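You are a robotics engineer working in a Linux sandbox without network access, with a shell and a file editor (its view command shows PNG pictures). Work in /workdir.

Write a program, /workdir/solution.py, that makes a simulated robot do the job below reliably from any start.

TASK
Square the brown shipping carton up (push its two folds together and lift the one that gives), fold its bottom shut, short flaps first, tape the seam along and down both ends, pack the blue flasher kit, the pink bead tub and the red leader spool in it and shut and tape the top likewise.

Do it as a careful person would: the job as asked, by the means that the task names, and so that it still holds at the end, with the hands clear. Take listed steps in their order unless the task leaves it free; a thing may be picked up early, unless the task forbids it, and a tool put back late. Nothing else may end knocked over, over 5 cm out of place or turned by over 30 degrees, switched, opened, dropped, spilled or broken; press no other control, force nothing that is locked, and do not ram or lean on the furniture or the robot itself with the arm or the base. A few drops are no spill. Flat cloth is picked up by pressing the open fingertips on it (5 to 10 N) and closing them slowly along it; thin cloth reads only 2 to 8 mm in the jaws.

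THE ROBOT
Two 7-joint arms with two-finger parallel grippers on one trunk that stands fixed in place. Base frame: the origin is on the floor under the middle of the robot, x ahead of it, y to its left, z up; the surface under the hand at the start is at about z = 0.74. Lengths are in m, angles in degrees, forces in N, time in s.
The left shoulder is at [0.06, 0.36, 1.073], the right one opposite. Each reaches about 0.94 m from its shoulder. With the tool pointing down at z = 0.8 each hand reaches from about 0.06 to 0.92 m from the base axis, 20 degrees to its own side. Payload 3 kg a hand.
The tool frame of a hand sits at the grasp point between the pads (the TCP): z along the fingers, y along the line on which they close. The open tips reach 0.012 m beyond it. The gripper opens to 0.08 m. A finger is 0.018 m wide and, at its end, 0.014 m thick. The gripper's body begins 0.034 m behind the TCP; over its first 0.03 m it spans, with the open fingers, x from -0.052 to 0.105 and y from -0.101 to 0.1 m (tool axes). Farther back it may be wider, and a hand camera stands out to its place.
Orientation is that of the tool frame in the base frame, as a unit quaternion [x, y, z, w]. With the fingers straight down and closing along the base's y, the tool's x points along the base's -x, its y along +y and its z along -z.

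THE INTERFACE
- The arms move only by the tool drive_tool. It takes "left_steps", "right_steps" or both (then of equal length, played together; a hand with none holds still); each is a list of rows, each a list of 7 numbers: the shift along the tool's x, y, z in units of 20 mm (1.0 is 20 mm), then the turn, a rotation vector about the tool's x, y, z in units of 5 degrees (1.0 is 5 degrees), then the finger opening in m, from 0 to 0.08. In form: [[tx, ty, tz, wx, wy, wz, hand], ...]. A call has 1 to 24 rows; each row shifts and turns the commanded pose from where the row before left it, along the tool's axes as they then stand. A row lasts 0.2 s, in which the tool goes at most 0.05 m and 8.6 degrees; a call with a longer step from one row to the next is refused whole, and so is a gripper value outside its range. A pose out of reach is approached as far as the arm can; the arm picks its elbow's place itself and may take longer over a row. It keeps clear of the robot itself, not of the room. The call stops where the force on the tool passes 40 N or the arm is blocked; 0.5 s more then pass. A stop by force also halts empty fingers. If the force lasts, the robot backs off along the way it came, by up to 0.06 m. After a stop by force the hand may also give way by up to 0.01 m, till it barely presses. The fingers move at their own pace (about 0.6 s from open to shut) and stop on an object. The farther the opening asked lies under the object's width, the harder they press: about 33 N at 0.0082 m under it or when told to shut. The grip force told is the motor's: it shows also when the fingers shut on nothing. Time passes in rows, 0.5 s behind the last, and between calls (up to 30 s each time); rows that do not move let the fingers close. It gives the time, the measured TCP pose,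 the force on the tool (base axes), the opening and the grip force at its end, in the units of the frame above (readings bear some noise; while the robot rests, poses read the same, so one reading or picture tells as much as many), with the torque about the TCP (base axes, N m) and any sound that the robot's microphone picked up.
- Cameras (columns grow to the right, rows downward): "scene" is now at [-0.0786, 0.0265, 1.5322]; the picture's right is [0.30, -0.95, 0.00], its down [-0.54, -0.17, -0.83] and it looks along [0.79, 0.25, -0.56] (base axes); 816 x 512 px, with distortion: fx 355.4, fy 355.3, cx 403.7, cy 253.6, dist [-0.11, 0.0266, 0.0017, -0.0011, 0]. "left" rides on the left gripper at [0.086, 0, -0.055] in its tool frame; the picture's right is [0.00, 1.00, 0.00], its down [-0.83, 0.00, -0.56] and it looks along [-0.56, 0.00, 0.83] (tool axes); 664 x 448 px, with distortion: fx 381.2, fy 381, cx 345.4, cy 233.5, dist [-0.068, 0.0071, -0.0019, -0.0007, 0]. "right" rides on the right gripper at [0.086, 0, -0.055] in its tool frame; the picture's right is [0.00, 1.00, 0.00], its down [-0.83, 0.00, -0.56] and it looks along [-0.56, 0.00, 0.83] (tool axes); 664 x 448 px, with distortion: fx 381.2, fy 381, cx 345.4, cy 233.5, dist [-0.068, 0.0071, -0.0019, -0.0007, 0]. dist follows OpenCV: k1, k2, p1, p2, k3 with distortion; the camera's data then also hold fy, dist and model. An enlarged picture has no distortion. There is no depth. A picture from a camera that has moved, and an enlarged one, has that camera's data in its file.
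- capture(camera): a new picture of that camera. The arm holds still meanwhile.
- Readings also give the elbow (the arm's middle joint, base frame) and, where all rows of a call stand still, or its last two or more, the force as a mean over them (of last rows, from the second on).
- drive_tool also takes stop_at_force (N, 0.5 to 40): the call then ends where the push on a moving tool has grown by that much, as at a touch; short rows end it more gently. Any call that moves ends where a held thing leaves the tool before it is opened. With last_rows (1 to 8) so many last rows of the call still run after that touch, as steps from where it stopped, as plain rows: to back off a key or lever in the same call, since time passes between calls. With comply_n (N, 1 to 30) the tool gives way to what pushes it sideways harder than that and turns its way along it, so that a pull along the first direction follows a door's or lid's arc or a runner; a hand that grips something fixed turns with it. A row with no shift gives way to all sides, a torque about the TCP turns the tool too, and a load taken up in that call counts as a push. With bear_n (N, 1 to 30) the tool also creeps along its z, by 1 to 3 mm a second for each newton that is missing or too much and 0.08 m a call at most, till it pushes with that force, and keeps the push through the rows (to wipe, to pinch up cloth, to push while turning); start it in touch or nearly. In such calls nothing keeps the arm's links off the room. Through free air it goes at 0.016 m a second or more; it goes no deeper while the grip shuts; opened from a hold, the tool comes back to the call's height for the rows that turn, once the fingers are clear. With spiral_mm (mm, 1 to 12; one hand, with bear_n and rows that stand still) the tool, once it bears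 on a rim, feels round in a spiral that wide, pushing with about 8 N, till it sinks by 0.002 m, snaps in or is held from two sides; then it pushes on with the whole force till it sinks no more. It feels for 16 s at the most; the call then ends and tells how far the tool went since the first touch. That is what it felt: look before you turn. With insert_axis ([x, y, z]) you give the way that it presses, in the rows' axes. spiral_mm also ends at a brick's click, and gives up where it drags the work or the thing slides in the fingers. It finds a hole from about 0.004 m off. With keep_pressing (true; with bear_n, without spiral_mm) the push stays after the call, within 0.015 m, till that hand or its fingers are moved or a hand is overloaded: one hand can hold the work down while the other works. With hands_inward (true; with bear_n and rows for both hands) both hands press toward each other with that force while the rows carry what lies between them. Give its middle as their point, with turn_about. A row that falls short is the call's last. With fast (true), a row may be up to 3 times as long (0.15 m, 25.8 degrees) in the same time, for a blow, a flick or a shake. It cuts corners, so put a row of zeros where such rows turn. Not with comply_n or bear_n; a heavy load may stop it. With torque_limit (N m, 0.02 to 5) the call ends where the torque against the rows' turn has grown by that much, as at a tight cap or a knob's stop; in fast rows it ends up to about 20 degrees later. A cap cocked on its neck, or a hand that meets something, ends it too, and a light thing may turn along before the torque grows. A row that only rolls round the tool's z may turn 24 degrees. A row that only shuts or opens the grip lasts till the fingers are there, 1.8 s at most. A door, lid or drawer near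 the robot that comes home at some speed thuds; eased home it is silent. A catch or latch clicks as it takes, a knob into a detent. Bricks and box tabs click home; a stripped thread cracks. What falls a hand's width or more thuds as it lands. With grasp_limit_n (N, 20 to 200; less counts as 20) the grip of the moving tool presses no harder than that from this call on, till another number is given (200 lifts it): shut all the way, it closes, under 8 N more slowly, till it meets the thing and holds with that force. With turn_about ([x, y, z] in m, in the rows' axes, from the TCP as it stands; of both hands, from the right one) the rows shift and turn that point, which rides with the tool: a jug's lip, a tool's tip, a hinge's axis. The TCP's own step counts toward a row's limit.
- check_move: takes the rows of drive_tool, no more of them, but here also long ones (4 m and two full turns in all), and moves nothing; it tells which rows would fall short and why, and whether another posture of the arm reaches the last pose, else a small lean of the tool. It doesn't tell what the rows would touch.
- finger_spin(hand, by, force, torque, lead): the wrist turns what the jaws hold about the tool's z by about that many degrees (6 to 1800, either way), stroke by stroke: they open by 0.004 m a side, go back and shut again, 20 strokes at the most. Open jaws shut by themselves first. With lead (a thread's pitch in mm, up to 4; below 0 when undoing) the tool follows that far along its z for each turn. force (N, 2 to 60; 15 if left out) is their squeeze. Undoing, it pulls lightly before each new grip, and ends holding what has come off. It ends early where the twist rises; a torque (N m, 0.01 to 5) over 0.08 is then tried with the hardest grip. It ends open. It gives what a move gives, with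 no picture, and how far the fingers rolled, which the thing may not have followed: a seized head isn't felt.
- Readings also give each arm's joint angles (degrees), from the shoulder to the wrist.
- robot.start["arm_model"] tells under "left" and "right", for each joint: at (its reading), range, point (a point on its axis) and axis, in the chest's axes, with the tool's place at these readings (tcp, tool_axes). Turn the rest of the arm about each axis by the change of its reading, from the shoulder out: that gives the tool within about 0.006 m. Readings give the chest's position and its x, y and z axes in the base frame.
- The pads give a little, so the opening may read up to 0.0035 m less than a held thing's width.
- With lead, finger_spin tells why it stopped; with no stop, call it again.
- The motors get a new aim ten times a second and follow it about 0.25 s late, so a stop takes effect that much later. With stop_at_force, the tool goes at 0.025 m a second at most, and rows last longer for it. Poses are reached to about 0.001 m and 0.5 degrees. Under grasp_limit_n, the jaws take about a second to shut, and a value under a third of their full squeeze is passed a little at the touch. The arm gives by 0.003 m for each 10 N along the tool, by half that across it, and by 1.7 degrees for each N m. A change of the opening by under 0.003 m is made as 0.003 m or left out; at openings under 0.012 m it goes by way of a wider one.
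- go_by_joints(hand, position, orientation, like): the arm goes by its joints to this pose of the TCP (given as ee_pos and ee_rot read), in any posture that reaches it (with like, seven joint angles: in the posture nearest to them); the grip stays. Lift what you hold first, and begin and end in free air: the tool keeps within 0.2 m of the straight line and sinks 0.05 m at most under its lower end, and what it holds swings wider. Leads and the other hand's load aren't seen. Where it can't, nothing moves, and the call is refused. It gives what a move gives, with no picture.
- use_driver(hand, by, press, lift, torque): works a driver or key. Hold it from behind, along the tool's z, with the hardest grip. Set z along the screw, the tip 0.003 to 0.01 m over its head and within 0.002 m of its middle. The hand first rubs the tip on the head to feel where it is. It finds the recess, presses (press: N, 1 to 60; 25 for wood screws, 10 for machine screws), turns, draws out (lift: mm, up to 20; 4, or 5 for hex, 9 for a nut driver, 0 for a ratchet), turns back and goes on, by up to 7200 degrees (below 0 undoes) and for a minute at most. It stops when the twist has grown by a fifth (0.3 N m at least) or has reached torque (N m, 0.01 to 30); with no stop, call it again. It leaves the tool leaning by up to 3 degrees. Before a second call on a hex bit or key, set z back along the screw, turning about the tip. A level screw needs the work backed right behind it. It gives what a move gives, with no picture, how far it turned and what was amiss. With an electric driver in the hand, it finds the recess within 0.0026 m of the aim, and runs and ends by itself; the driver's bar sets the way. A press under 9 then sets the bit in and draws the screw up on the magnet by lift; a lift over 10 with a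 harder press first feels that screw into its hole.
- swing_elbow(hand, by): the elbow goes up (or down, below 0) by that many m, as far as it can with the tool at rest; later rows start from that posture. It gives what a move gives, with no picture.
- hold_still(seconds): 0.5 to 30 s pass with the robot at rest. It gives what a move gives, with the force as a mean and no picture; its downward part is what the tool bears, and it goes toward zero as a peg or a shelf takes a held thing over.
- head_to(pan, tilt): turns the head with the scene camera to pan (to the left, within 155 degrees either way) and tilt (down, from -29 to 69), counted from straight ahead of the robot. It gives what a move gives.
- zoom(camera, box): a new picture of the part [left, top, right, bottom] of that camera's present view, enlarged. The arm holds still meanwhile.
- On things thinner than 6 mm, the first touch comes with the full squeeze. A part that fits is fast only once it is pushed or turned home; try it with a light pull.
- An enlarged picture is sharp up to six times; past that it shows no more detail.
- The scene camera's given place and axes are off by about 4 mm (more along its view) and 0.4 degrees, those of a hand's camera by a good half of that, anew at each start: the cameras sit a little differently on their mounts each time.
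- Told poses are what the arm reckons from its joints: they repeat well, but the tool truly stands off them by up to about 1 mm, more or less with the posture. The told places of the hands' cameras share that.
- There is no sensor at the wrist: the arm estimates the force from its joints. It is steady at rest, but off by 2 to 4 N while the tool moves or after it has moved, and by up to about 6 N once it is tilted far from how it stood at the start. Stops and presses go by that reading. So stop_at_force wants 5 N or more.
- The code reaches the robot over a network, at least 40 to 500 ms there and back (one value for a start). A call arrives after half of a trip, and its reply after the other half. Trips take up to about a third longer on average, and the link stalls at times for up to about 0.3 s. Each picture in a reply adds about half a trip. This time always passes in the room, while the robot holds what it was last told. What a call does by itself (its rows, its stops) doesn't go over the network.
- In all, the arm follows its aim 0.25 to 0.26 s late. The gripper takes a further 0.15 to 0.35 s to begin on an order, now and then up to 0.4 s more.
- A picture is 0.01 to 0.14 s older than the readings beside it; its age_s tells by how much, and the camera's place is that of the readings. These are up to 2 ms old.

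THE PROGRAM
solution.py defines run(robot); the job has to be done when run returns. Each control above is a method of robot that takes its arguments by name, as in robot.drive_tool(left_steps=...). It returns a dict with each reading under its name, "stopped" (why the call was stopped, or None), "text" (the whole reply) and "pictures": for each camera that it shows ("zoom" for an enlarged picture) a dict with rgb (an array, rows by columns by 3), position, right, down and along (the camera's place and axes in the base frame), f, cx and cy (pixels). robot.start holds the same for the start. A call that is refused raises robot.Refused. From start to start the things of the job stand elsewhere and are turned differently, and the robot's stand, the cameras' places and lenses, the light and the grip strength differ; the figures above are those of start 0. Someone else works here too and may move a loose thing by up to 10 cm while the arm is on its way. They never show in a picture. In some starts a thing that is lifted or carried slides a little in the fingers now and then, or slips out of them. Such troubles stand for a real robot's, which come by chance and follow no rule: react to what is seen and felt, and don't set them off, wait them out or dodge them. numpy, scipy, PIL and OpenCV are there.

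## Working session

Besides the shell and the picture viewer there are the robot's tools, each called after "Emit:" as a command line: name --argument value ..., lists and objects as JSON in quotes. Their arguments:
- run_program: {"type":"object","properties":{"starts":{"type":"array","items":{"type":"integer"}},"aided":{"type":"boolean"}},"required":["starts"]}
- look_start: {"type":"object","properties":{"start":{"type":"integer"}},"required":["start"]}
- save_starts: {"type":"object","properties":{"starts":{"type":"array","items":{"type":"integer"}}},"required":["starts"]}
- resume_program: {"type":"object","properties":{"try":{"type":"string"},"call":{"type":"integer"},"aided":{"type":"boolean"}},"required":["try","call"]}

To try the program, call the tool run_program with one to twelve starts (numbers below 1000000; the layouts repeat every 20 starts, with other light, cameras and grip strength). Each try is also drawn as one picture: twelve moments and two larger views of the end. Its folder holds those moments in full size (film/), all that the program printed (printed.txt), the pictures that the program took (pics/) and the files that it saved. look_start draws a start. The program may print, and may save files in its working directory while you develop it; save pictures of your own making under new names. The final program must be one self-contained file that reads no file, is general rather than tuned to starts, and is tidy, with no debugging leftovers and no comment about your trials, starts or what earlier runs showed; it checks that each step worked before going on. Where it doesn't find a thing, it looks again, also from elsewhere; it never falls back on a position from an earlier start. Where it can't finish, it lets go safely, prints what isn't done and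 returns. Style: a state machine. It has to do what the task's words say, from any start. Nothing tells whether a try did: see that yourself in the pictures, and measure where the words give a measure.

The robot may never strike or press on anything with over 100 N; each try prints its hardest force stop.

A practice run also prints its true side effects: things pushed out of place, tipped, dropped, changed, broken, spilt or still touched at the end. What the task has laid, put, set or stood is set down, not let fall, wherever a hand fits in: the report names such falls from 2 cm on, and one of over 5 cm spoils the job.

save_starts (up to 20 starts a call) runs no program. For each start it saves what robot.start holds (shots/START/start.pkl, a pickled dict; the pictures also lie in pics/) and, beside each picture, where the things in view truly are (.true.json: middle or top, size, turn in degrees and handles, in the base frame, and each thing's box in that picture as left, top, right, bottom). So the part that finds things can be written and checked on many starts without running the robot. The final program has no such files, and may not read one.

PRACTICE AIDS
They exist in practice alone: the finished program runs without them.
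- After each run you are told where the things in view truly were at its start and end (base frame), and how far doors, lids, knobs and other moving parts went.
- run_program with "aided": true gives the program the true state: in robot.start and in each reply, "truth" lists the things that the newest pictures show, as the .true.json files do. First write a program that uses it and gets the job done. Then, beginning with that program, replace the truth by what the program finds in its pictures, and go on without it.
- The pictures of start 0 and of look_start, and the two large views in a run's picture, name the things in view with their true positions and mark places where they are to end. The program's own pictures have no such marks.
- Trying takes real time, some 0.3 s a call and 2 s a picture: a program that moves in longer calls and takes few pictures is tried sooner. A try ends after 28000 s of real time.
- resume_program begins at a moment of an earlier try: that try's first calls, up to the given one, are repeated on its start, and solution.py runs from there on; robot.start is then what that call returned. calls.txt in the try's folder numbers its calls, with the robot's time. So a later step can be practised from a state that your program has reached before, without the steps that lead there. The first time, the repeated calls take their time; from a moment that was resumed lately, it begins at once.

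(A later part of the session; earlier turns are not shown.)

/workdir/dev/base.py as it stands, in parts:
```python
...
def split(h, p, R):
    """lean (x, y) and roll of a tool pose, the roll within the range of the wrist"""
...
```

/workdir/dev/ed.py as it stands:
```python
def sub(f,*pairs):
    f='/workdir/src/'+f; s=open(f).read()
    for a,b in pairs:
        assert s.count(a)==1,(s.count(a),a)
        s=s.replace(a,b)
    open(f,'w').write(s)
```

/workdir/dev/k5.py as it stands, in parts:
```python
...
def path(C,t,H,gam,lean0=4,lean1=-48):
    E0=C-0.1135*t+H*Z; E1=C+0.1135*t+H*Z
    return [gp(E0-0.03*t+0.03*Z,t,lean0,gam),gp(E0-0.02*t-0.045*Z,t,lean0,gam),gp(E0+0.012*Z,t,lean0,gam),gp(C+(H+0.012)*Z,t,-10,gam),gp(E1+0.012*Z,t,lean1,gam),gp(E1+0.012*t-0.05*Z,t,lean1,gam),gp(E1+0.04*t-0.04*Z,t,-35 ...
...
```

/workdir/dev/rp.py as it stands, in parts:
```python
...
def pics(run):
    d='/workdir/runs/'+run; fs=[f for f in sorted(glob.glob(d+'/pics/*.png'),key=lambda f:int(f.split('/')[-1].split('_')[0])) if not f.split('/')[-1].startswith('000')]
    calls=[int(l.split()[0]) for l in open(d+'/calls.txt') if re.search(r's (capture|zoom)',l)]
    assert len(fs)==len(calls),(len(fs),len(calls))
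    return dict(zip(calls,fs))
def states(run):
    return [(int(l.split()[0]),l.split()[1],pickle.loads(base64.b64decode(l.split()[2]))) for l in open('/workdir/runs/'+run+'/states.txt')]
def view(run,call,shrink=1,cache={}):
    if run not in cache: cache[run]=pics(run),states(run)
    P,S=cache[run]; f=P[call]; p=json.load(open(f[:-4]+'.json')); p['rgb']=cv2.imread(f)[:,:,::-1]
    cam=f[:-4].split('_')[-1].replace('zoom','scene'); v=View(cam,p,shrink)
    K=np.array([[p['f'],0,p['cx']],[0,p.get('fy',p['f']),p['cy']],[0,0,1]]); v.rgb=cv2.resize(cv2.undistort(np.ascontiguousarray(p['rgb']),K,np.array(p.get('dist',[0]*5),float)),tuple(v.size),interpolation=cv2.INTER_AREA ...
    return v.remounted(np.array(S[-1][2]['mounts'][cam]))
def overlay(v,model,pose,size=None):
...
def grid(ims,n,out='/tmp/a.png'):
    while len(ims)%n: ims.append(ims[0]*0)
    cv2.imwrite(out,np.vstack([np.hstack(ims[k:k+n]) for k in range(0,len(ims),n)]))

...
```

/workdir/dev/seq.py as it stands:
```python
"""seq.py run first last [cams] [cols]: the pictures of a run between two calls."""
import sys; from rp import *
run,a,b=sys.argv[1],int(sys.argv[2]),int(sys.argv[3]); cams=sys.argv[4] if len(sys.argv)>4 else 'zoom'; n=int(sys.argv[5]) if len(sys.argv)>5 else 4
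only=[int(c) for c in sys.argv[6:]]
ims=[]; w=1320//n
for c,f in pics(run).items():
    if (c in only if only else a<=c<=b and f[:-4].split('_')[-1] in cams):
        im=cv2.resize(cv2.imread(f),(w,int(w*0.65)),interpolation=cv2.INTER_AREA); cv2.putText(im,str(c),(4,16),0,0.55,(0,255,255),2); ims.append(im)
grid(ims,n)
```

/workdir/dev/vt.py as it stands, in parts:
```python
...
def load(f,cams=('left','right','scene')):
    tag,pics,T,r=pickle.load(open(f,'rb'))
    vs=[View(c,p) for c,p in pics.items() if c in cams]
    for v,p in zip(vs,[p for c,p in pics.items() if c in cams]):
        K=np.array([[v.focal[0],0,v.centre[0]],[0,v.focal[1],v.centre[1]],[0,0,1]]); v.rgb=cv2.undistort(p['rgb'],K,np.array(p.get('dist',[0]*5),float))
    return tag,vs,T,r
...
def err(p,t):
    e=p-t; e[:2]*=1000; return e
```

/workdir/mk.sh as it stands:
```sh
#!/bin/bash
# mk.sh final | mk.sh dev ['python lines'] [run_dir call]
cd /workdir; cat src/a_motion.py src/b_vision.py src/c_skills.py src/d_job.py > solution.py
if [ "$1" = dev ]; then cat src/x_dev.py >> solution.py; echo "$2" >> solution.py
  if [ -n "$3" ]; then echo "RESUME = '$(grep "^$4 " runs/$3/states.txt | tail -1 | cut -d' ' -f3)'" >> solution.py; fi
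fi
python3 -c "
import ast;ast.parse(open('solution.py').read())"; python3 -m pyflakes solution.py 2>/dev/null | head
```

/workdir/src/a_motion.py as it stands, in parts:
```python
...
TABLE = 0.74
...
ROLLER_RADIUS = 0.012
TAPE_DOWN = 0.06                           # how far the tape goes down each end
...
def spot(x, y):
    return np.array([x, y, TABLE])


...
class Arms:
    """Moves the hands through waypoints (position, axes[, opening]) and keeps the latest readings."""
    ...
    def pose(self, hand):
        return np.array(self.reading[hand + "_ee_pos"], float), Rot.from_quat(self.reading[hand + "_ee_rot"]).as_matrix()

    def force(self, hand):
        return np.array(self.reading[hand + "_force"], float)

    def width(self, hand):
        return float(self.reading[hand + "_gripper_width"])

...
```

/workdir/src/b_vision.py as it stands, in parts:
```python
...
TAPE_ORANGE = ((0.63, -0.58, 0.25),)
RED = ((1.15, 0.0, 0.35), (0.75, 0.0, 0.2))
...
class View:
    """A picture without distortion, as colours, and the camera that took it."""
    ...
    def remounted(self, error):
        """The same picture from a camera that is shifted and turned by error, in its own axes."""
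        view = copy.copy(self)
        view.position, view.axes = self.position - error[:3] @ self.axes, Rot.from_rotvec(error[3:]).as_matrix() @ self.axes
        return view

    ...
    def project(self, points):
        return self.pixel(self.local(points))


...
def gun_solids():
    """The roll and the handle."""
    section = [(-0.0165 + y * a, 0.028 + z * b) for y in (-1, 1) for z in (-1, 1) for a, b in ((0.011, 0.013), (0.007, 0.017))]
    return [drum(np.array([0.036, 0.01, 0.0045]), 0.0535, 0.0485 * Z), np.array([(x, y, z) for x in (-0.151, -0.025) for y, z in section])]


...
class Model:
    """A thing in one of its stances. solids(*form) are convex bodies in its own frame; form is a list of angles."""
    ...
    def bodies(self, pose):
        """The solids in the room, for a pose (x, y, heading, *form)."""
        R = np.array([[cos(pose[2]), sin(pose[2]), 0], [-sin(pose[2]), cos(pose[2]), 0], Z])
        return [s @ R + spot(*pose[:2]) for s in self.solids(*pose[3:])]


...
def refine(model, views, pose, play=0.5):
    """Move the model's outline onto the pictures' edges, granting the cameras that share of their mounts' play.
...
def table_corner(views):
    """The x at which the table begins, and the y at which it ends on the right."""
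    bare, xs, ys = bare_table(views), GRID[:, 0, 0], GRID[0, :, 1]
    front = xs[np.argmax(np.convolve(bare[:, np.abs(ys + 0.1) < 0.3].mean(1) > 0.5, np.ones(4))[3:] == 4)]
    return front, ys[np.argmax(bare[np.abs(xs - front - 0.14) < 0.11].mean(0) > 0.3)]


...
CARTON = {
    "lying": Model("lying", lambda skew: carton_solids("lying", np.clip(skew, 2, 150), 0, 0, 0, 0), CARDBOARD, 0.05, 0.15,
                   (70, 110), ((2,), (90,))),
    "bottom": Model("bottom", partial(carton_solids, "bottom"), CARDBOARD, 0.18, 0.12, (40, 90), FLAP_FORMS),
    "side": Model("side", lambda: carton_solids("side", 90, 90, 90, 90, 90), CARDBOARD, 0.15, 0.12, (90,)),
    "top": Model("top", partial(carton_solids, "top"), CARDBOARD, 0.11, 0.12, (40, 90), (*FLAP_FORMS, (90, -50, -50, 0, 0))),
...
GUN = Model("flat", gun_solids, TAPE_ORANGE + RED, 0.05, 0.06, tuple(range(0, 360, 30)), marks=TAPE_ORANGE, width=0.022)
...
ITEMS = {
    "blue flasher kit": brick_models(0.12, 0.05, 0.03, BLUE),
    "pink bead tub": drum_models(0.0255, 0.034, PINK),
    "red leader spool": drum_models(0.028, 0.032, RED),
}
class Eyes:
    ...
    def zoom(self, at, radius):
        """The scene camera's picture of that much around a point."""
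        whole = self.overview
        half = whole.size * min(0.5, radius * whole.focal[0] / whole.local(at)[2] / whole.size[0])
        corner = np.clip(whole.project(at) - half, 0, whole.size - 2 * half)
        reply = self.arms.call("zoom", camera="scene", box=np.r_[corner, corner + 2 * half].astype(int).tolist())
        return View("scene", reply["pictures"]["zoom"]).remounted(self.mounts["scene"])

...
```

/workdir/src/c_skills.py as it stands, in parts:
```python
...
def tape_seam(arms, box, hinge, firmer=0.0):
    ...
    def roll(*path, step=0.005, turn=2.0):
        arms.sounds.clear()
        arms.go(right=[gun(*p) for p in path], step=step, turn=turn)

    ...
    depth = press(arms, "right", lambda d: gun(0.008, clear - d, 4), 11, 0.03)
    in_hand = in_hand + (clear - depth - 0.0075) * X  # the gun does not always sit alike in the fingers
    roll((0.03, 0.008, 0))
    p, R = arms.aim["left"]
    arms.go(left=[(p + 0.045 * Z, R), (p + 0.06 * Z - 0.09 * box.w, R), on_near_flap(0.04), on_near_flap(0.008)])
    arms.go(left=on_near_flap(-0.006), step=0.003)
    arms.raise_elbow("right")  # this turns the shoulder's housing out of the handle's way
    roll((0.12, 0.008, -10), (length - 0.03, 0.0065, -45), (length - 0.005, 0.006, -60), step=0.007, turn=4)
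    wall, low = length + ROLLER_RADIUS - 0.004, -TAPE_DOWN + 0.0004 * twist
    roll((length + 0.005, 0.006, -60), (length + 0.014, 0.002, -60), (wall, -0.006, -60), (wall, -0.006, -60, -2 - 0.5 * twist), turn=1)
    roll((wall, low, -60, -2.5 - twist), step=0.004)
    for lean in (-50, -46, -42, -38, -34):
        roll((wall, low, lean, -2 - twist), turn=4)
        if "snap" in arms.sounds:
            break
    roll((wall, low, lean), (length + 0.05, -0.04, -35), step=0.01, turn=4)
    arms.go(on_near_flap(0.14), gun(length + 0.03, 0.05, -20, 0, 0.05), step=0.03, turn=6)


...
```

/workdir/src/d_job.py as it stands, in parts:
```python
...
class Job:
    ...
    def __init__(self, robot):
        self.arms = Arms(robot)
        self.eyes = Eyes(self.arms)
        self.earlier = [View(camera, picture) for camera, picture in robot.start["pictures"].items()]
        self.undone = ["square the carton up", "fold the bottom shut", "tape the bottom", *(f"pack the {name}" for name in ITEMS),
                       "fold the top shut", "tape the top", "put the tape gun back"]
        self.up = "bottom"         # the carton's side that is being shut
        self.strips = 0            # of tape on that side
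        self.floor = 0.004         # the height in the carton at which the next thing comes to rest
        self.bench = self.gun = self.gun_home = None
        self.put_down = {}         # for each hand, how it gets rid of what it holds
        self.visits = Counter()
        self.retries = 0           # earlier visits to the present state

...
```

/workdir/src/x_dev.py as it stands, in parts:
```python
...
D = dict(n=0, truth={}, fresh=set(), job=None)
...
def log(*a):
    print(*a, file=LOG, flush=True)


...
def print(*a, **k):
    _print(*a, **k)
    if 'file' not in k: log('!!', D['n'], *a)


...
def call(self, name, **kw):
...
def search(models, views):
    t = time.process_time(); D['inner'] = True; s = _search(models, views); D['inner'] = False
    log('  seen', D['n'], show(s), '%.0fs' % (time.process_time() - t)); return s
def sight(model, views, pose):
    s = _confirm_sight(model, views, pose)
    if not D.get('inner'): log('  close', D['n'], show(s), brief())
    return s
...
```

```bash
cd /workdir/dev; python3 seq.py 081_start38 0 0 x 3 177 179 181 183 185 187 189 195 199; grep -E "^ +(176|178|180|182|184|186|188) " ../runs/081_start38/log.txt | head -3; for r in 079_start17 079_start2 075_start7; do echo $r; sed -n '/^-- tape bottom/,/^-- lay_gun_aside/p' ../runs/$r/log.txt | grep tape_seam | tail -12 | sed 's/tape:[0-9]*\///' | cut -c1-120; done
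```

```text
     176 tape:1269/tape_seam:1006/filmed:1487 rrr [ 3.  1. 12.] g29 [-24  -3  18 129  61 101  27]
     178 tape:1269/tape_seam:1006/filmed:1487 rrrr [ 2.  2. -3.] g29 [-29 -22   5 156  55 108 -15]
     180 tape:1269/tape_seam:1006/filmed:1487  [ 0. -0. -6.] g29 [-32 -23   0 162  50 108 -30]
079_start17
     158 tape_seam:1005/raise_elbow:253  [-0. -4.  5.] g25 [-10  15  18 107  52 106  50]
     159 tape_seam:1005/raise_elbow:253  [-0. -4.  5.] g26 [-10  15  18 107  52 106  50]
     160 tape_seam:1006 rrr [ 1. -4. 17.] g25 [-18  -8  10 134  49 113  18]
     161 tape_seam:1006 rrr [ 0. -6.  2.] g25 [-26 -18  -6 152  33 117 -26]
     162 tape_seam:1006 r [ 1. -4.  1.] g25 [-28 -15 -11 154  26 117 -41]
     163 tape_seam:1008 r [-4. -8. -3.] g25 [-29 -13 -13 155  24 116 -48]
     164 tape_seam:1009 rr [-4. -9. -4.] g25 [-28  -3 -14 155  24 109 -57]
     165 tape_seam:1011  [-2. -9. -4.] g25 [-26  -9 -11 155  27 110 -43]
     166 tape_seam:1011  [-4. -6. -3.] g25 [-25 -10 -10 155  29 110 -37]
     167 tape_seam:1011 s [-4. -8. -2.] g25 [-25 -12  -8 154  30 111 -32]
     168 tape_seam:1014  [ 1. -3. -3.] g25 [-29 -18  -5 153  26 116 -17]
     169 tape_seam:1015  [ 1. -4. -3.] g25 [-26 -14   0 133  34 127  10]
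079_start2
     159 tape_seam:1005/raise_elbow:253  [0. 2. 8.] g34 [-19  25  26  96  52  99  58]
     160 tape_seam:1005/raise_elbow:253  [0. 2. 8.] g35 [-19  25  26  96  52  99  58]
     161 tape_seam:1006 rrr [ 2.  3. 22.] g35 [-29  -2  21 128  57 105  24]
     162 tape_seam:1006 rrr [1. 1. 6.] g35 [-35 -17   8 152  49 112 -20]
     163 tape_seam:1006 r [1. 3. 5.] g35 [-37 -16   3 156  43 112 -35]
     164 tape_seam:1008 r [-3. -2. -2.] g35 [-37 -16   2 158  41 111 -37]
     165 tape_seam:1009 rr [-5.  1. -0.] g35 [-36  -6   2 158  40 103 -44]
     166 tape_seam:1011  [-3.  1. -1.] g35 [-34 -10   4 157  43 104 -30]
     167 tape_seam:1011  [-3.  0. -1.] g35 [-34 -11   5 156  44 105 -24]
     168 tape_seam:1011 s [-2. -1. -1.] g35 [-33 -12   6 154  44 105 -19]
     169 tape_seam:1014  [ 2.  3. -1.] g34 [-37 -18   7 154  41 111 -10]
     170 tape_seam:1015  [ 1.  3. -3.] g35 [-35 -13  10 133  45 121  17]
075_start7
     153 tape_seam:987  [2. 0. 9.] g33
     154 tape_seam:988 rrr [ 0.  2. 22.] g33
     155 tape_seam:988 rrr [1. 2. 5.] g33
     156 tape_seam:988 r [1. 2. 4.] g33
     157 tape_seam:990 r [-4. -2. -3.] g32
     158 tape_seam:991 rr [-5. -1. -1.] g33
     159 tape_seam:993  [-3. -0. -3.] g33
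     160 tape_seam:993  [-4. -1. -2.] g33
     161 tape_seam:993  [-3. -1. -3.] g33
     162 tape_seam:993 s [-6. -3. -2.] g33
     163 tape_seam:996  [ 0.  2. -3.] g33
     164 tape_seam:997  [-1.  1. -3.] g33
```

View /tmp/a.png

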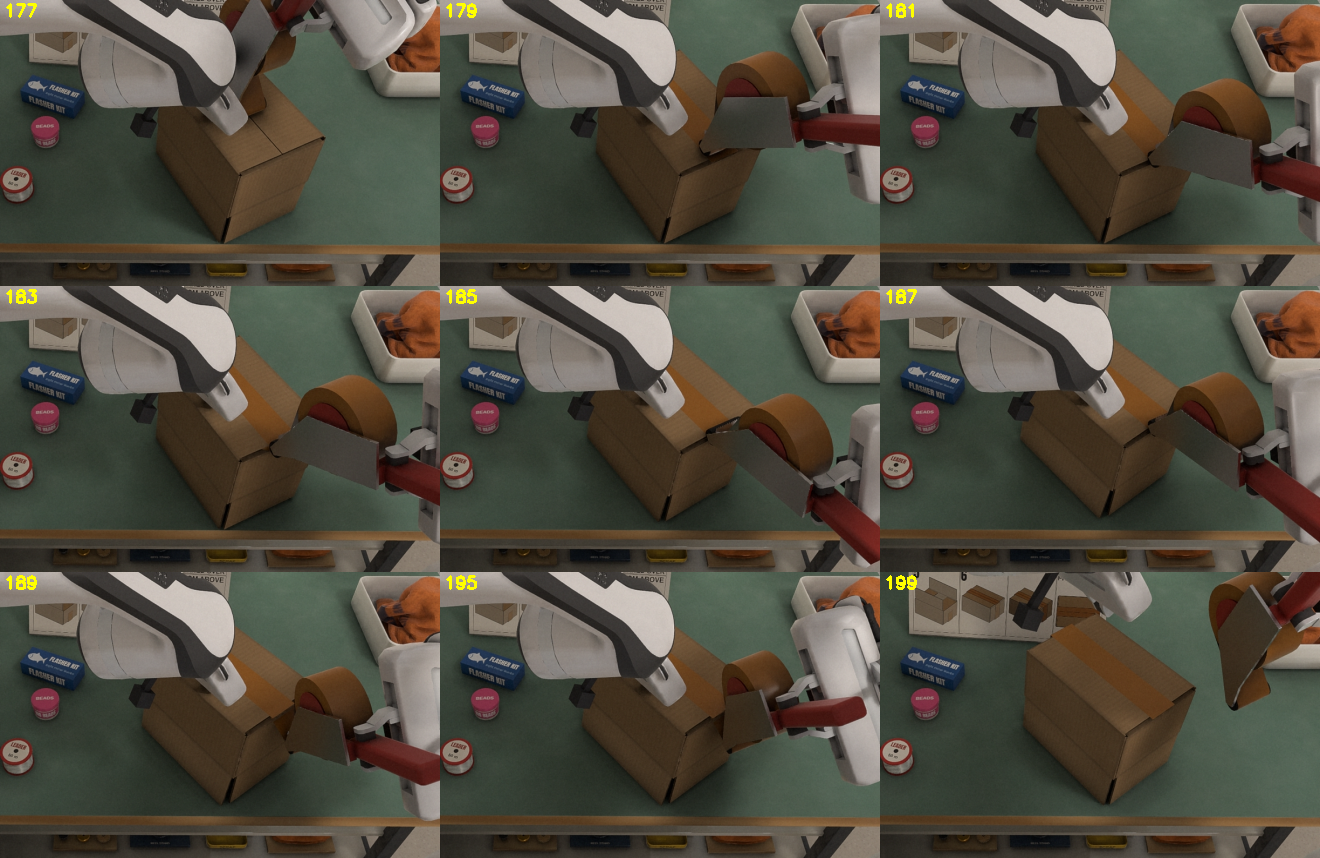

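```bash
cd /workdir; cat > src/y_exp.py <<'EOF'
STOP_AT=("lay_gun_aside","bottom")
_inner = Arms.go
def go2(self, *a, **k):
    try: return _inner(self, *a, **k)
    finally:
        st = [f for f in traceback.extract_stack() if f.name == 'tape_seam']
        if st and st[0].lineno > 997:
            (p, R), (q, S) = self.aim['right'], self.pose('right')
            self.call('capture', camera='right'); D['job'].eyes.zoom(spot(0.38, -0.27) + 0.19 * Z, 0.2)
            t = D['truth'].get('red tape gun')
            log('  off', D['n'], st[0].lineno, (q - p) * 1000, Rot.from_matrix(R.T @ S).as_rotvec(degrees=True).round(1), 'w %.4f' % self.width('right'), np.array(self.reading['right_torque']), self.force('right').round(0),
                t and (S.T @ (np.array(t['centre']) - q) * 1000).round(0))
Arms.go = go2
EOF
./mk.sh dev "$(cat src/y_exp.py)" 081_start38 134
```

```text
(no output)
```

Emit:
resume_program --try "081_start38" --call 134 --aided true

```text
start 38: the program ran to its end; ended at 453 s after 81 calls; force stops 0; side effects: tape gun is still touched; picture: runs/082_start38/film.png
truly, at the start (base frame, m): brown shipping carton middle [0.574, -0.055, 0.742], turned -93.0 degrees; blue flasher kit middle [0.713, 0.132, 0.755], turned -114.0 degrees; brown shipping carton inside top [0.529, -0.053, 0.818], turned -93.0 degrees; pink bead tub middle [0.615, 0.137, 0.757], turned -87.0 degrees; red leader spool middle [0.495, 0.177, 0.756], turned -108.0 degrees; brown shipping carton back bottom flap middle [0.477, -0.2, 0.751], turned to 0.0 degrees (shut 90.0, open 0.0); brown shipping carton right bottom flap middle [0.479, -0.236, 0.744], turned to -0.0 degrees (shut 90.0, open 0.0); brown shipping carton back wall middle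 [0.566, -0.205, 0.751], turned to 178.0 degrees (shut 90.0, open 0.0); brown shipping carton back top flap middle [0.654, -0.21, 0.751], turned to 0.0 degrees (shut 90.0, open 0.0); brown shipping carton front bottom flap middle [0.485, -0.051, 0.742], turned to 0.0 degrees (shut 90.0, open 0.0); brown shipping carton left bottom flap middle [0.491, -0.016, 0.748], turned to 0.0 degrees (shut 90.0, open 0.0); red tape gun middle [0.584, -0.41, 0.769], turned 2.0 degrees; brown shipping carton left wall middle [0.576, -0.02, 0.748], turned to 2.0 degrees (shut 90.0, open 0.0); brown shipping carton front top flap middle [0.662, -0.06, 0.742], turned to 0.0 degrees (shut 90.0, open 0.0); brown shipping carton left top flap middle [0.66, -0.025, 0.748], turned to 0.0 degrees (shut 90.0, open 0.0)
truly, at the end (base frame, m): brown shipping carton middle [0.499, -0.114, 0.866], turned -143.0 degrees; blue flasher kit middle [0.713, 0.132, 0.755], turned -114.0 degrees; brown shipping carton inside top [0.546, -0.176, 0.911], turned -143.0 degrees; pink bead tub middle [0.615, 0.137, 0.757], turned -87.0 degrees; red leader spool middle [0.495, 0.177, 0.756], turned -108.0 degrees; red tape gun middle [0.417, -0.309, 1.124], turned -17.0 degrees; brown shipping carton front bottom flap middle [0.522, -0.145, 0.917], turned to 90.3 degrees (shut 90.0, open 0.0); brown shipping carton right bottom flap middle [0.487, -0.22, 0.913], turned to 90.0 degrees (shut 90.0, open 0.0); brown shipping carton back bottom flap middle [0.569, -0.207, 0.917], turned to 90.2 degrees (shut 90.0, open 0.0); brown shipping carton left bottom flap middle [0.605, -0.131, 0.913], turned to 90.0 degrees (shut 90.0, open 0.0); brown shipping carton right wall middle [0.456, -0.243, 0.866], turned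 to 90.0 degrees (shut 90.0, open 0.0); brown shipping carton back wall middle [0.592, -0.237, 0.866], turned to 90.0 degrees (shut 90.0, open 0.0); brown shipping carton left wall middle [0.635, -0.109, 0.866], turned to 90.0 degrees (shut 90.0, open 0.0); brown shipping carton front top flap middle [0.499, -0.114, 0.778], turned to -1.6 degrees (shut 90.0, open 0.0); brown shipping carton right top flap middle [0.456, -0.243, 0.782], turned to -0.1 degrees (shut 90.0, open 0.0); brown shipping carton left top flap middle [0.635, -0.109, 0.782], turned to 0.1 degrees (shut 90.0, open 0.0)
truly, parts that move: brown shipping carton back bottom flap turns from 90 (shut) to 0 (open) degrees: 0 at the start, 0 to 90.3 on the way, 90.2 at the end; brown shipping carton right bottom flap turns from 90 (shut) to 0 (open) degrees: -0 at the start, -0 to 111 on the way, 90 at the end; brown shipping carton back wall turns from 90 (shut) to 0 (open) degrees: 178 at the start, 45 to 178 on the way, 90 at the end; brown shipping carton back top flap turns from 90 (shut) to 0 (open) degrees: 0 at the start, 0 to 2.7 on the way, 1.4 at the end; brown shipping carton front bottom flap turns from 90 (shut) to 0 (open) degrees: 0 at the start, 0 to 90.3 on the way, 90.3 at the end; brown shipping carton left bottom flap turns from 90 (shut) to 0 (open) degrees: 0 at the start, 0 to 110.4 on the way, 90 at the end; brown shipping carton left wall turns from 90 (shut) to 0 (open) degrees: 2 at the start, 2 to 135 on the way, 90 at the end; brown shipping carton front top flap turns from 90 (shut) to 0 (open) degrees: 0 at the start, -3.9 to 10.9 on the way, -1.6 at the end
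Not done: tape the bottom; pack the blue flasher kit; pack the pink bead tub; pack the red leader spool; fold the top shut; tape the top; put the tape gun back
```

```bash
cd /workdir; grep "  off" runs/082_start38/log.txt | cut -c1-200; cd dev; python3 - <<'EOF'
from rp import *
import glob
fs=sorted(glob.glob('/workdir/runs/082_start38/pics/*.png'),key=lambda f:int(f.split('/')[-1].split('_')[0]))
R=[f for f in fs if f.endswith('right.png')]; Zm=[f for f in fs if f.endswith('zoom.png')]
print(len(R),len(Zm))
R=R[-15:];Zm=Zm[-15:]
ims=[]
for k in (3,6,7,8,9,10):
    for f in (R[k],Zm[k]):
        im=cv2.resize(cv2.imread(f),(330,215),interpolation=cv2.INTER_AREA); cv2.putText(im,str(k),(4,16),0,0.55,(0,255,255),2); ims.append(im)
grid(ims,4)
EOF
```

```text
  off 26 998 [-0.147  0.787  1.154] [-0.3  0.4  0.3] w 0.0219 [0.67 0.62 0.24] [ 2. -0. -8.] [-41.  17.  13.]
  off 29 999 [0.153 0.387 1.021] [-0.2  0.5  0.3] w 0.0219 [0.59 0.58 0.23] [ 1. -1. -8.] [-40.  17.  14.]
  off 32 999 [-0.447  0.987  1.554] [-0.3  0.5  0.4] w 0.0219 [0.45 0.46 0.17] [ 0. -2. -6.] [-40.  17.  13.]
  off 35 999 [-0.247  1.187  3.954] [-0.3  0.5  0.6] w 0.0219 [0.44 0.68 0.08] [ 0. -1. -0.] [-40.  17.  13.]
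  off 38 999 [-0.547  1.087  4.987] [-0.1  0.5  0.6] w 0.0219 [0.41 0.73 0.12] [ 1. -1.  2.] [-40.  18.  13.]
  off 41 1001 [-0.661  1.637  4.443] [-0.   0.2  0.7] w 0.0219 [0.66 0.94 0.11] [2. 2. 2.] [-40.  17.  14.]
  off 44 1003 [-0.361  1.537  4.243] [0.1 0.3 0.9] w 0.0219 [ 0.26  0.82 -0.19] [-0. -0.  4.] [-40.  17.  13.]
  off 47 1004 [-0.461  0.937  4.143] [0.1 0.2 0.8] w 0.0219 [ 0.32  0.8  -0.18] [ 0. -1.  4.] [-40.  17.  14.]
  off 54 1006 [-1.758  2.375  3.218] [-0.3 -0.1  0.2] w 0.0223 [1.19 0.08 0.32] [ 2. -1. -2.] [-39.  18.  13.]
  off 57 1008 [-3.347  1.521  3.218] [-0.  -0.1  0.9] w 0.0221 [0.54 0.8  0.01] [-6. -2. -4.] [-40.  18.  12.]
  off 60 1009 [-5.447  0.721  6.258] [-0.6  0.1 -1.4] w 0.0270 [ 1.01 -0.43  0.27] [-13.  -7.   6.] [-31.  26.  10.]
  off 63 1011 [-3.518  1.114  5.755] [-0.8 -0.6 -1.3] w 0.0282 [ 0.86 -0.46 -0.31] [-10.  -5.   4.] [-29.  27.   6.]
  off 66 1011 [-3.144  0.719  6.15 ] [-0.8 -0.7 -1.5] w 0.0282 [ 0.67 -0.67 -0.49] [-9. -3.  3.] [-28.  27.   2.]
  off 69 1011 [-3.34   0.488  8.077] [-0.9 -1.6 -3.1] w 0.0275 [ 0.47 -1.44 -0.56] [-12.  -6.  13.] [-29.  26.   1.]
  off 72 1011 [-2.059  2.144  2.571] [-0.1  0.2  0.7] w 0.0219 [0.6  0.73 0.04] [-0. -1. -9.] [-39.  17.   1.]
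  off 75 1011 [-2.153  2.31   2.963] [-0.2  0.3  0.2] w 0.0219 [0.55 0.67 0.08] [ 2. -0. -8.] [-40.  17.   0.]
  off 78 1014 [-2.508  2.122  3.349] [-0.3  0.1  0.5] w 0.0219 [0.89 0.71 0.21] [ 0.  2. -8.] [-40.  18.   1.]
  off 81 1015 [-0.873  2.236  2.139] [-0.1  0.1  0.4] w 0.0219 [0.69 0.57 0.01] [ 0. -0. -8.] [-39.  17.   1.]
21 20
```

View /tmp/a.png

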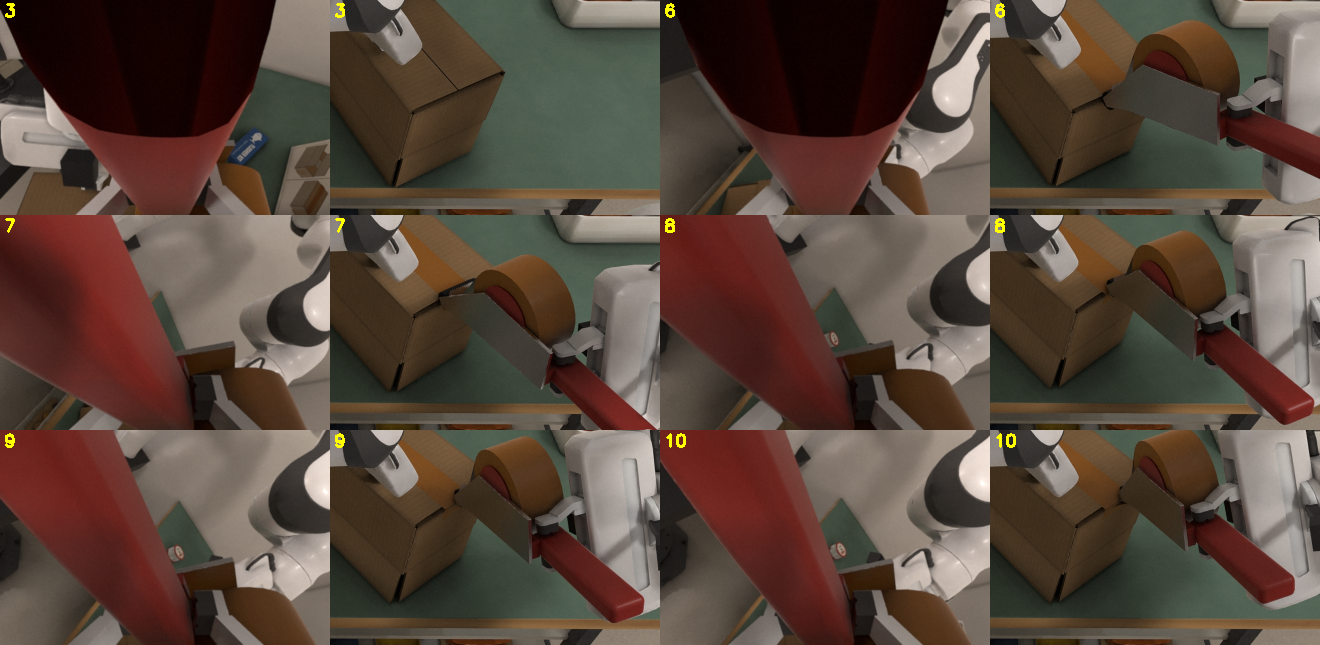

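```bash
cd /workdir/dev; python3 - <<'EOF'
from rp import *
import glob
fs=sorted(glob.glob('/workdir/runs/082_start38/pics/*.png'),key=lambda f:int(f.split('/')[-1].split('_')[0]))
Zm=[f for f in fs if f.endswith('zoom.png')][-15:]
ims=[]
for k in (4,5,6,7,8,11):
    im=cv2.imread(Zm[k]); h,w=im.shape[:2]
    im=cv2.resize(im[int(.15*h):int(.7*h),int(.15*w):int(.7*w)],(660,400),interpolation=cv2.INTER_CUBIC); im=(255*(im/255)**0.6).astype(np.uint8); cv2.putText(im,str(k),(4,16),0,0.55,(0,255,255),2); ims.append(im)
grid(ims,2)
EOF
```

```text
(no output)
```

View /tmp/a.png

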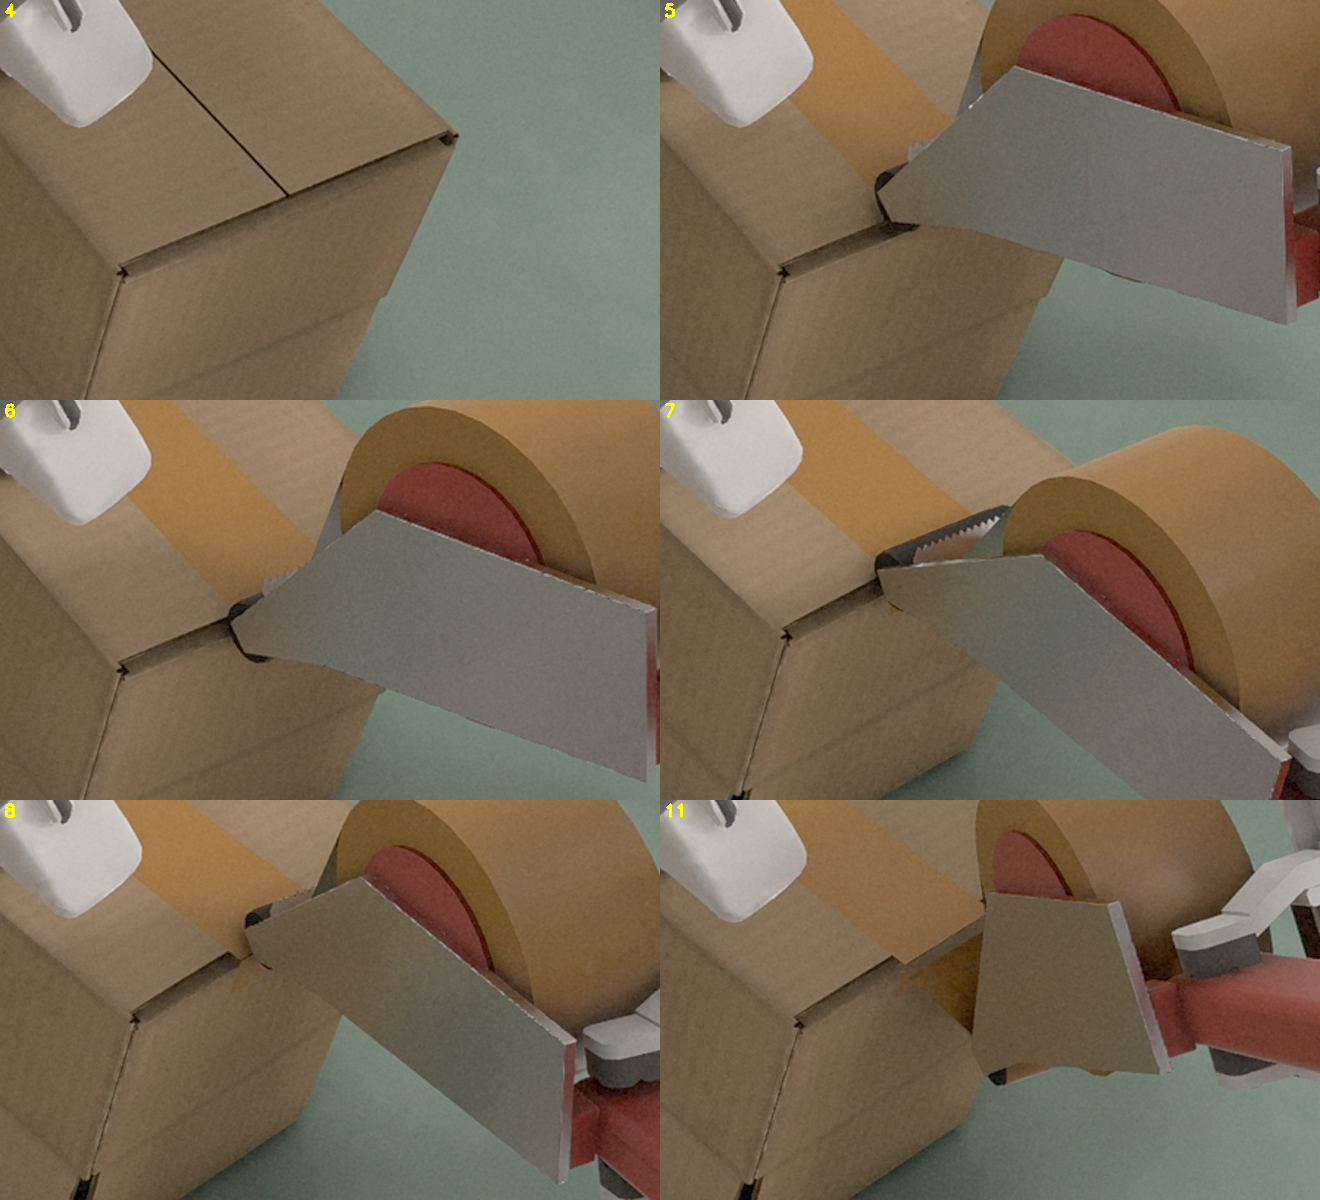

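```bash
cd /workdir/dev; python3 - <<'EOF'
from ed import sub
sub('c_skills.py',("""    wall, low = length + ROLLER_RADIUS - 0.004, -TAPE_DOWN + 0.0004 * twist
    roll((length + 0.005, 0.006, -60), (length + 0.014, 0.002, -60), (wall, -0.006, -60), (wall, -0.006, -60, -2 - 0.5 * twist), turn=1)
""","""    wall, low = length + ROLLER_RADIUS - 0.004, -TAPE_DOWN + 0.0004 * twist
    high = -0.015 - 0.0005 * firmer  # under the ledge at which the long flaps end, where the roller would catch
    roll((length + 0.005, 0.006, -60), (length + 0.014, 0.002, -60), (length + 0.014, -0.009, -60), (wall, high, -60),
         (wall, high, -60, -2 - 0.5 * twist), turn=1)
"""))
EOF
cd ..; sed -i 's/STOP_AT=.*/STOP_AT=("lay_down","bottom"); Job.MOST_STRIPS=1/; s/lineno > 997/lineno > 1005/' src/y_exp.py; ./mk.sh dev "$(cat src/y_exp.py)" 081_start38 134
```

```text
(no output)
```

Emit:
resume_program --try "081_start38" --call 134

```text
start 38: the program ran to its end; ended at 496 s after 87 calls; force stops 0; side effects: none; picture: runs/083_start38/film.png
truly, at the start (base frame, m): brown shipping carton middle [0.574, -0.055, 0.742], turned -93.0 degrees; blue flasher kit middle [0.713, 0.132, 0.755], turned -114.0 degrees; brown shipping carton inside top [0.529, -0.053, 0.818], turned -93.0 degrees; pink bead tub middle [0.615, 0.137, 0.757], turned -87.0 degrees; red leader spool middle [0.495, 0.177, 0.756], turned -108.0 degrees; brown shipping carton back bottom flap middle [0.477, -0.2, 0.751], turned to 0.0 degrees (shut 90.0, open 0.0); brown shipping carton right bottom flap middle [0.479, -0.236, 0.744], turned to -0.0 degrees (shut 90.0, open 0.0); brown shipping carton back wall middle [0.566, -0.205, 0.751], turned to 178.0 degrees (shut 90.0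, open 0.0); brown shipping carton back top flap middle [0.654, -0.21, 0.751], turned to 0.0 degrees (shut 90.0, open 0.0); brown shipping carton front bottom flap middle [0.485, -0.051, 0.742], turned to 0.0 degrees (shut 90.0, open 0.0); brown shipping carton left bottom flap middle [0.491, -0.016, 0.748], turned to 0.0 degrees (shut 90.0, open 0.0); red tape gun middle [0.584, -0.41, 0.769], turned 2.0 degrees; brown shipping carton left wall middle [0.576, -0.02, 0.748], turned to 2.0 degrees (shut 90.0, open 0.0); brown shipping carton front top flap middle [0.662, -0.06, 0.742], turned to 0.0 degrees (shut 90.0, open 0.0); brown shipping carton left top flap middle [0.66, -0.025, 0.748], turned to 0.0 degrees (shut 90.0, open 0.0)
truly, at the end (base frame, m): brown shipping carton middle [0.428, -0.166, 0.866], turned -90.0 degrees; blue flasher kit middle [0.713, 0.132, 0.755], turned -114.0 degrees; brown shipping carton inside top [0.505, -0.166, 0.911], turned -90.0 degrees; pink bead tub middle [0.615, 0.137, 0.757], turned -87.0 degrees; red leader spool middle [0.495, 0.177, 0.756], turned -108.0 degrees; brown shipping carton left bottom flap middle [0.505, -0.092, 0.913], turned to 89.9 degrees (shut 90.0, open 0.0); brown shipping carton right bottom flap middle [0.505, -0.239, 0.913], turned to 89.9 degrees (shut 90.0, open 0.0); brown shipping carton left wall middle [0.505, -0.054, 0.866], turned to 90.0 degrees (shut 90.0, open 0.0); brown shipping carton right wall middle [0.505, -0.278, 0.866], turned to 90.0 degrees (shut 90.0, open 0.0); brown shipping carton back bottom flap middle [0.544, -0.166, 0.917], turned to 90.2 degrees (shut 90.0, open 0.0); brown shipping carton front bottom flap middle [0.466, -0.166, 0.917], turned to 90.2 degrees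 (shut 90.0, open 0.0); brown shipping carton right top flap middle [0.505, -0.278, 0.782], turned to -0.1 degrees (shut 90.0, open 0.0); brown shipping carton left top flap middle [0.505, -0.054, 0.782], turned to 0.1 degrees (shut 90.0, open 0.0); brown shipping carton back wall middle [0.582, -0.166, 0.866], turned to 90.0 degrees (shut 90.0, open 0.0); red tape gun middle [0.532, -0.666, 0.769], turned -20.0 degrees
truly, parts that move: brown shipping carton back bottom flap turns from 90 (shut) to 0 (open) degrees: 0 at the start, 0 to 90.3 on the way, 90.2 at the end; brown shipping carton right bottom flap turns from 90 (shut) to 0 (open) degrees: -0 at the start, -0 to 90 on the way, 89.9 at the end; brown shipping carton back wall turns from 90 (shut) to 0 (open) degrees: 178 at the start, 90 to 178 on the way, 90 at the end; brown shipping carton back top flap turns from 90 (shut) to 0 (open) degrees: 0 at the start, 0 to 1.4 on the way, 0.9 at the end; brown shipping carton front bottom flap turns from 90 (shut) to 0 (open) degrees: 0 at the start, 0 to 90.3 on the way, 90.2 at the end; brown shipping carton left bottom flap turns from 90 (shut) to 0 (open) degrees: 0 at the start, 0 to 90 on the way, 89.9 at the end; brown shipping carton left wall turns from 90 (shut) to 0 (open) degrees: 2 at the start, 2 to 90 on the way, 90 at the end; brown shipping carton front top flap turns from 90 (shut) to 0 (open) degrees: 0 at the start, 0 to 1.2 on the way, 1 at the end
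Not done: pack the blue flasher kit; pack the pink bead tub; pack the red leader spool; fold the top shut; tape the top; put the tape gun back
```

```bash
cd /workdir; grep -E "  off|gaps" runs/083_start38/log.txt | cut -c1-200; cd dev; python3 - <<'EOF'
from rp import *
import glob
fs=sorted(glob.glob('/workdir/runs/083_start38/pics/*.png'),key=lambda f:int(f.split('/')[-1].split('_')[0]))
L=[f for f in fs if f.endswith('left.png')]; R=[f for f in fs if f.endswith('right.png')]; Zm=[f for f in fs if f.endswith('zoom.png')]
ims=[]
for f,b in ((L[-1],(.3,.3,.8,.85)),(R[-1],(.3,.3,.8,.85)),(Zm[-3],(.1,.1,.7,.75))):
    im=cv2.imread(f); h,w=im.shape[:2]
    im=cv2.resize(im[int(b[1]*h):int(b[3]*h),int(b[0]*w):int(b[2]*w)],(440,320),interpolation=cv2.INTER_CUBIC); ims.append((255*(im/255)**0.6).astype(np.uint8))
grid(ims,3)
EOF
```

```text
  off 37 1006 [-2.334  0.684  3.914] [ 0.2 -0.1  1.8] w 0.0219 [0.61 0.79 0.21] [-2. -1. -4.] None
  off 40 1009 [-2.125  0.336  3.514] [ 0.4 -0.1  1.5] w 0.0223 [ 0.52  1.02 -0.06] [-4. -3. -8.] None
  off 43 1011 [-3.025  0.336  2.794] [ 0.5 -0.2  1.3] w 0.0226 [0.03 1.17 0.24] [-6. -2. -5.] None
  off 46 1013 [-2.435  0.346  3.162] [ 0.2 -0.   1. ] w 0.0228 [ 0.4   0.96 -0.07] [-3. -3. -8.] None
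  off 49 1013 [-1.725  0.414  3.474] [ 0.3 -0.2  1.4] w 0.0228 [ 0.22  1.01 -0.21] [-4. -2. -8.] None
  off 52 1013 [-1.591  0.041  2.923] [0.4 0.  1.3] w 0.0228 [ 0.13  1.11 -0.01] [-2. -2. -8.] None
  off 55 1013 [-2.484 -0.247  3.745] [0.2 0.  1.4] w 0.0230 [ 0.13  1.04 -0.01] [-6. -4. -6.] None
  off 58 1016 [-0.602  0.016  3.333] [ 0.1 -0.1  0.1] w 0.0221 [ 0.54  0.72 -0.01] [ 1. -0. -8.] None
  off 61 1017 [-0.106  0.322  2.129] [-0.2  0.4  0.3] w 0.0221 [0.56 0.55 0.  ] [-0.  0. -8.] None
  gaps [0. 0. 0.]
```

View /tmp/a.png

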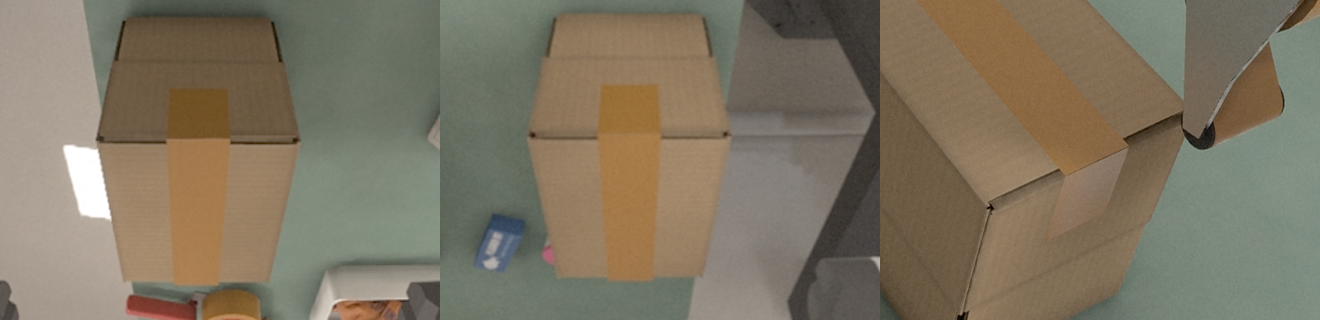

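```bash
cd /workdir/dev; cat > mkstate.py <<'EOF'
"""mkstate.py run call state up n_done [floor]: adds a job state to a final run's states.txt, from its first pictures."""
import sys,os; from rp import *
run,call,state,up,nd=sys.argv[1],int(sys.argv[2]),sys.argv[3],sys.argv[4],int(sys.argv[5])
d='/workdir/runs/'+run
def V(f):
    p=json.load(open(f[:-4]+'.json')); p['rgb']=cv2.imread(f)[:,:,::-1]; return View(f[:-4].split('_')[-1].replace('zoom','scene'),p)
if os.path.exists(d+'/states.txt'): s=states(run)[0][2]
else:
    early=[V(f) for f in glob.glob(d+'/pics/000_*.png')]; vs=[V(f) for f in list(pics(run).values())[1:4]]
    seen=search([CARTON['lying']],vs); _,fit,err=refine(seen.model,early+vs,seen.pose,1.0); vs=[v.remounted(err[v.camera]) for v in vs]
    th=[search(m,vs) for m in ITEMS.values()]; g=search([GUN],vs).place
    s=dict(mounts={c:m.tolist() for c,m in err.items()},bench=[*map(float,table_corner(vs+early)),float(min(np.vstack(t.model.bodies(t.pose))[:,1].min() for t in th))],gun=(g.at.tolist(),g.u.tolist()),home=(g.at.tolist(),g.u.tolist()))
    print(fit,s['bench'],g)
U=["square the carton up", "fold the bottom shut", "tape the bottom", *(f"pack the {n}" for n in ITEMS),"fold the top shut", "tape the top", "put the tape gun back"]
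s.update(state=state,undone=U[nd:],up=up,strips=0,floor=0.034 if nd>3 else 0.004,opening=dict(left=0.08,right=0.08))
print(call,state,base64.b64encode(pickle.dumps(s)).decode(),file=open(d+'/states.txt','a'))
EOF
python3 mkstate.py 080_start28 148 tape bottom 2
cat > f1.py <<'EOF'
from rp import *
run='080_start28'
vs=[view(run,c) for c in (149,150,151)]
H=0.058
flip=lambda: [s*[1,-1,-1]+H*Z for s in gun_solids()]
M=Model('flipped',flip,TAPE_ORANGE+RED,0.05,0.06,tuple(range(0,360,30)),marks=TAPE_ORANGE)
v=vs[1]
def back(v,px,z):
    d=np.r_[(np.array(px)-v.centre)/v.focal,1]@v.axes; return v.position+d*(TABLE+z-v.position[2])/d[2]
print(back(v,(130,120),0.03)*1000,back(v,(15,150),0.04)*1000)
c=back(v,(135,125),0.04)
s=max((sight(M,vs,[*c[:2],h]) for h in range(0,360,30)),key=lambda s:s.fit); print(s.pose*[1000,1000,1],s.fit)
ims=[cv2.resize(overlay(v,M,s.pose)[0:220,0:260],None,fx=2.6,fy=2.6,interpolation=cv2.INTER_CUBIC)]
o=overlay(vs[2],M,s.pose,tuple(vs[2].size)); p=vs[2].project(spot(*s.pose[:2])+0.04*Z).astype(int)
ims.append(cv2.resize(o[p[1]-110:p[1]+110,p[0]-130:p[0]+130],None,fx=2.6,fy=2.6,interpolation=cv2.INTER_CUBIC)); print(p)
grid(ims,2)
EOF
python3 f1.py
```

```text
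0.9888698630136986 [0.24500000000000008, -0.6799999999999998, 0.2076281076504153] Place(at=array([ 0.5, -0.3,  0.7]), u=array([1. , 0.1, 0. ]))
[ 704.7 -273.7  770. ] [ 854.7 -239.4  780. ]
[ 739.8 -271.6  199.3] 0.6131386861313869
[550 128]
```

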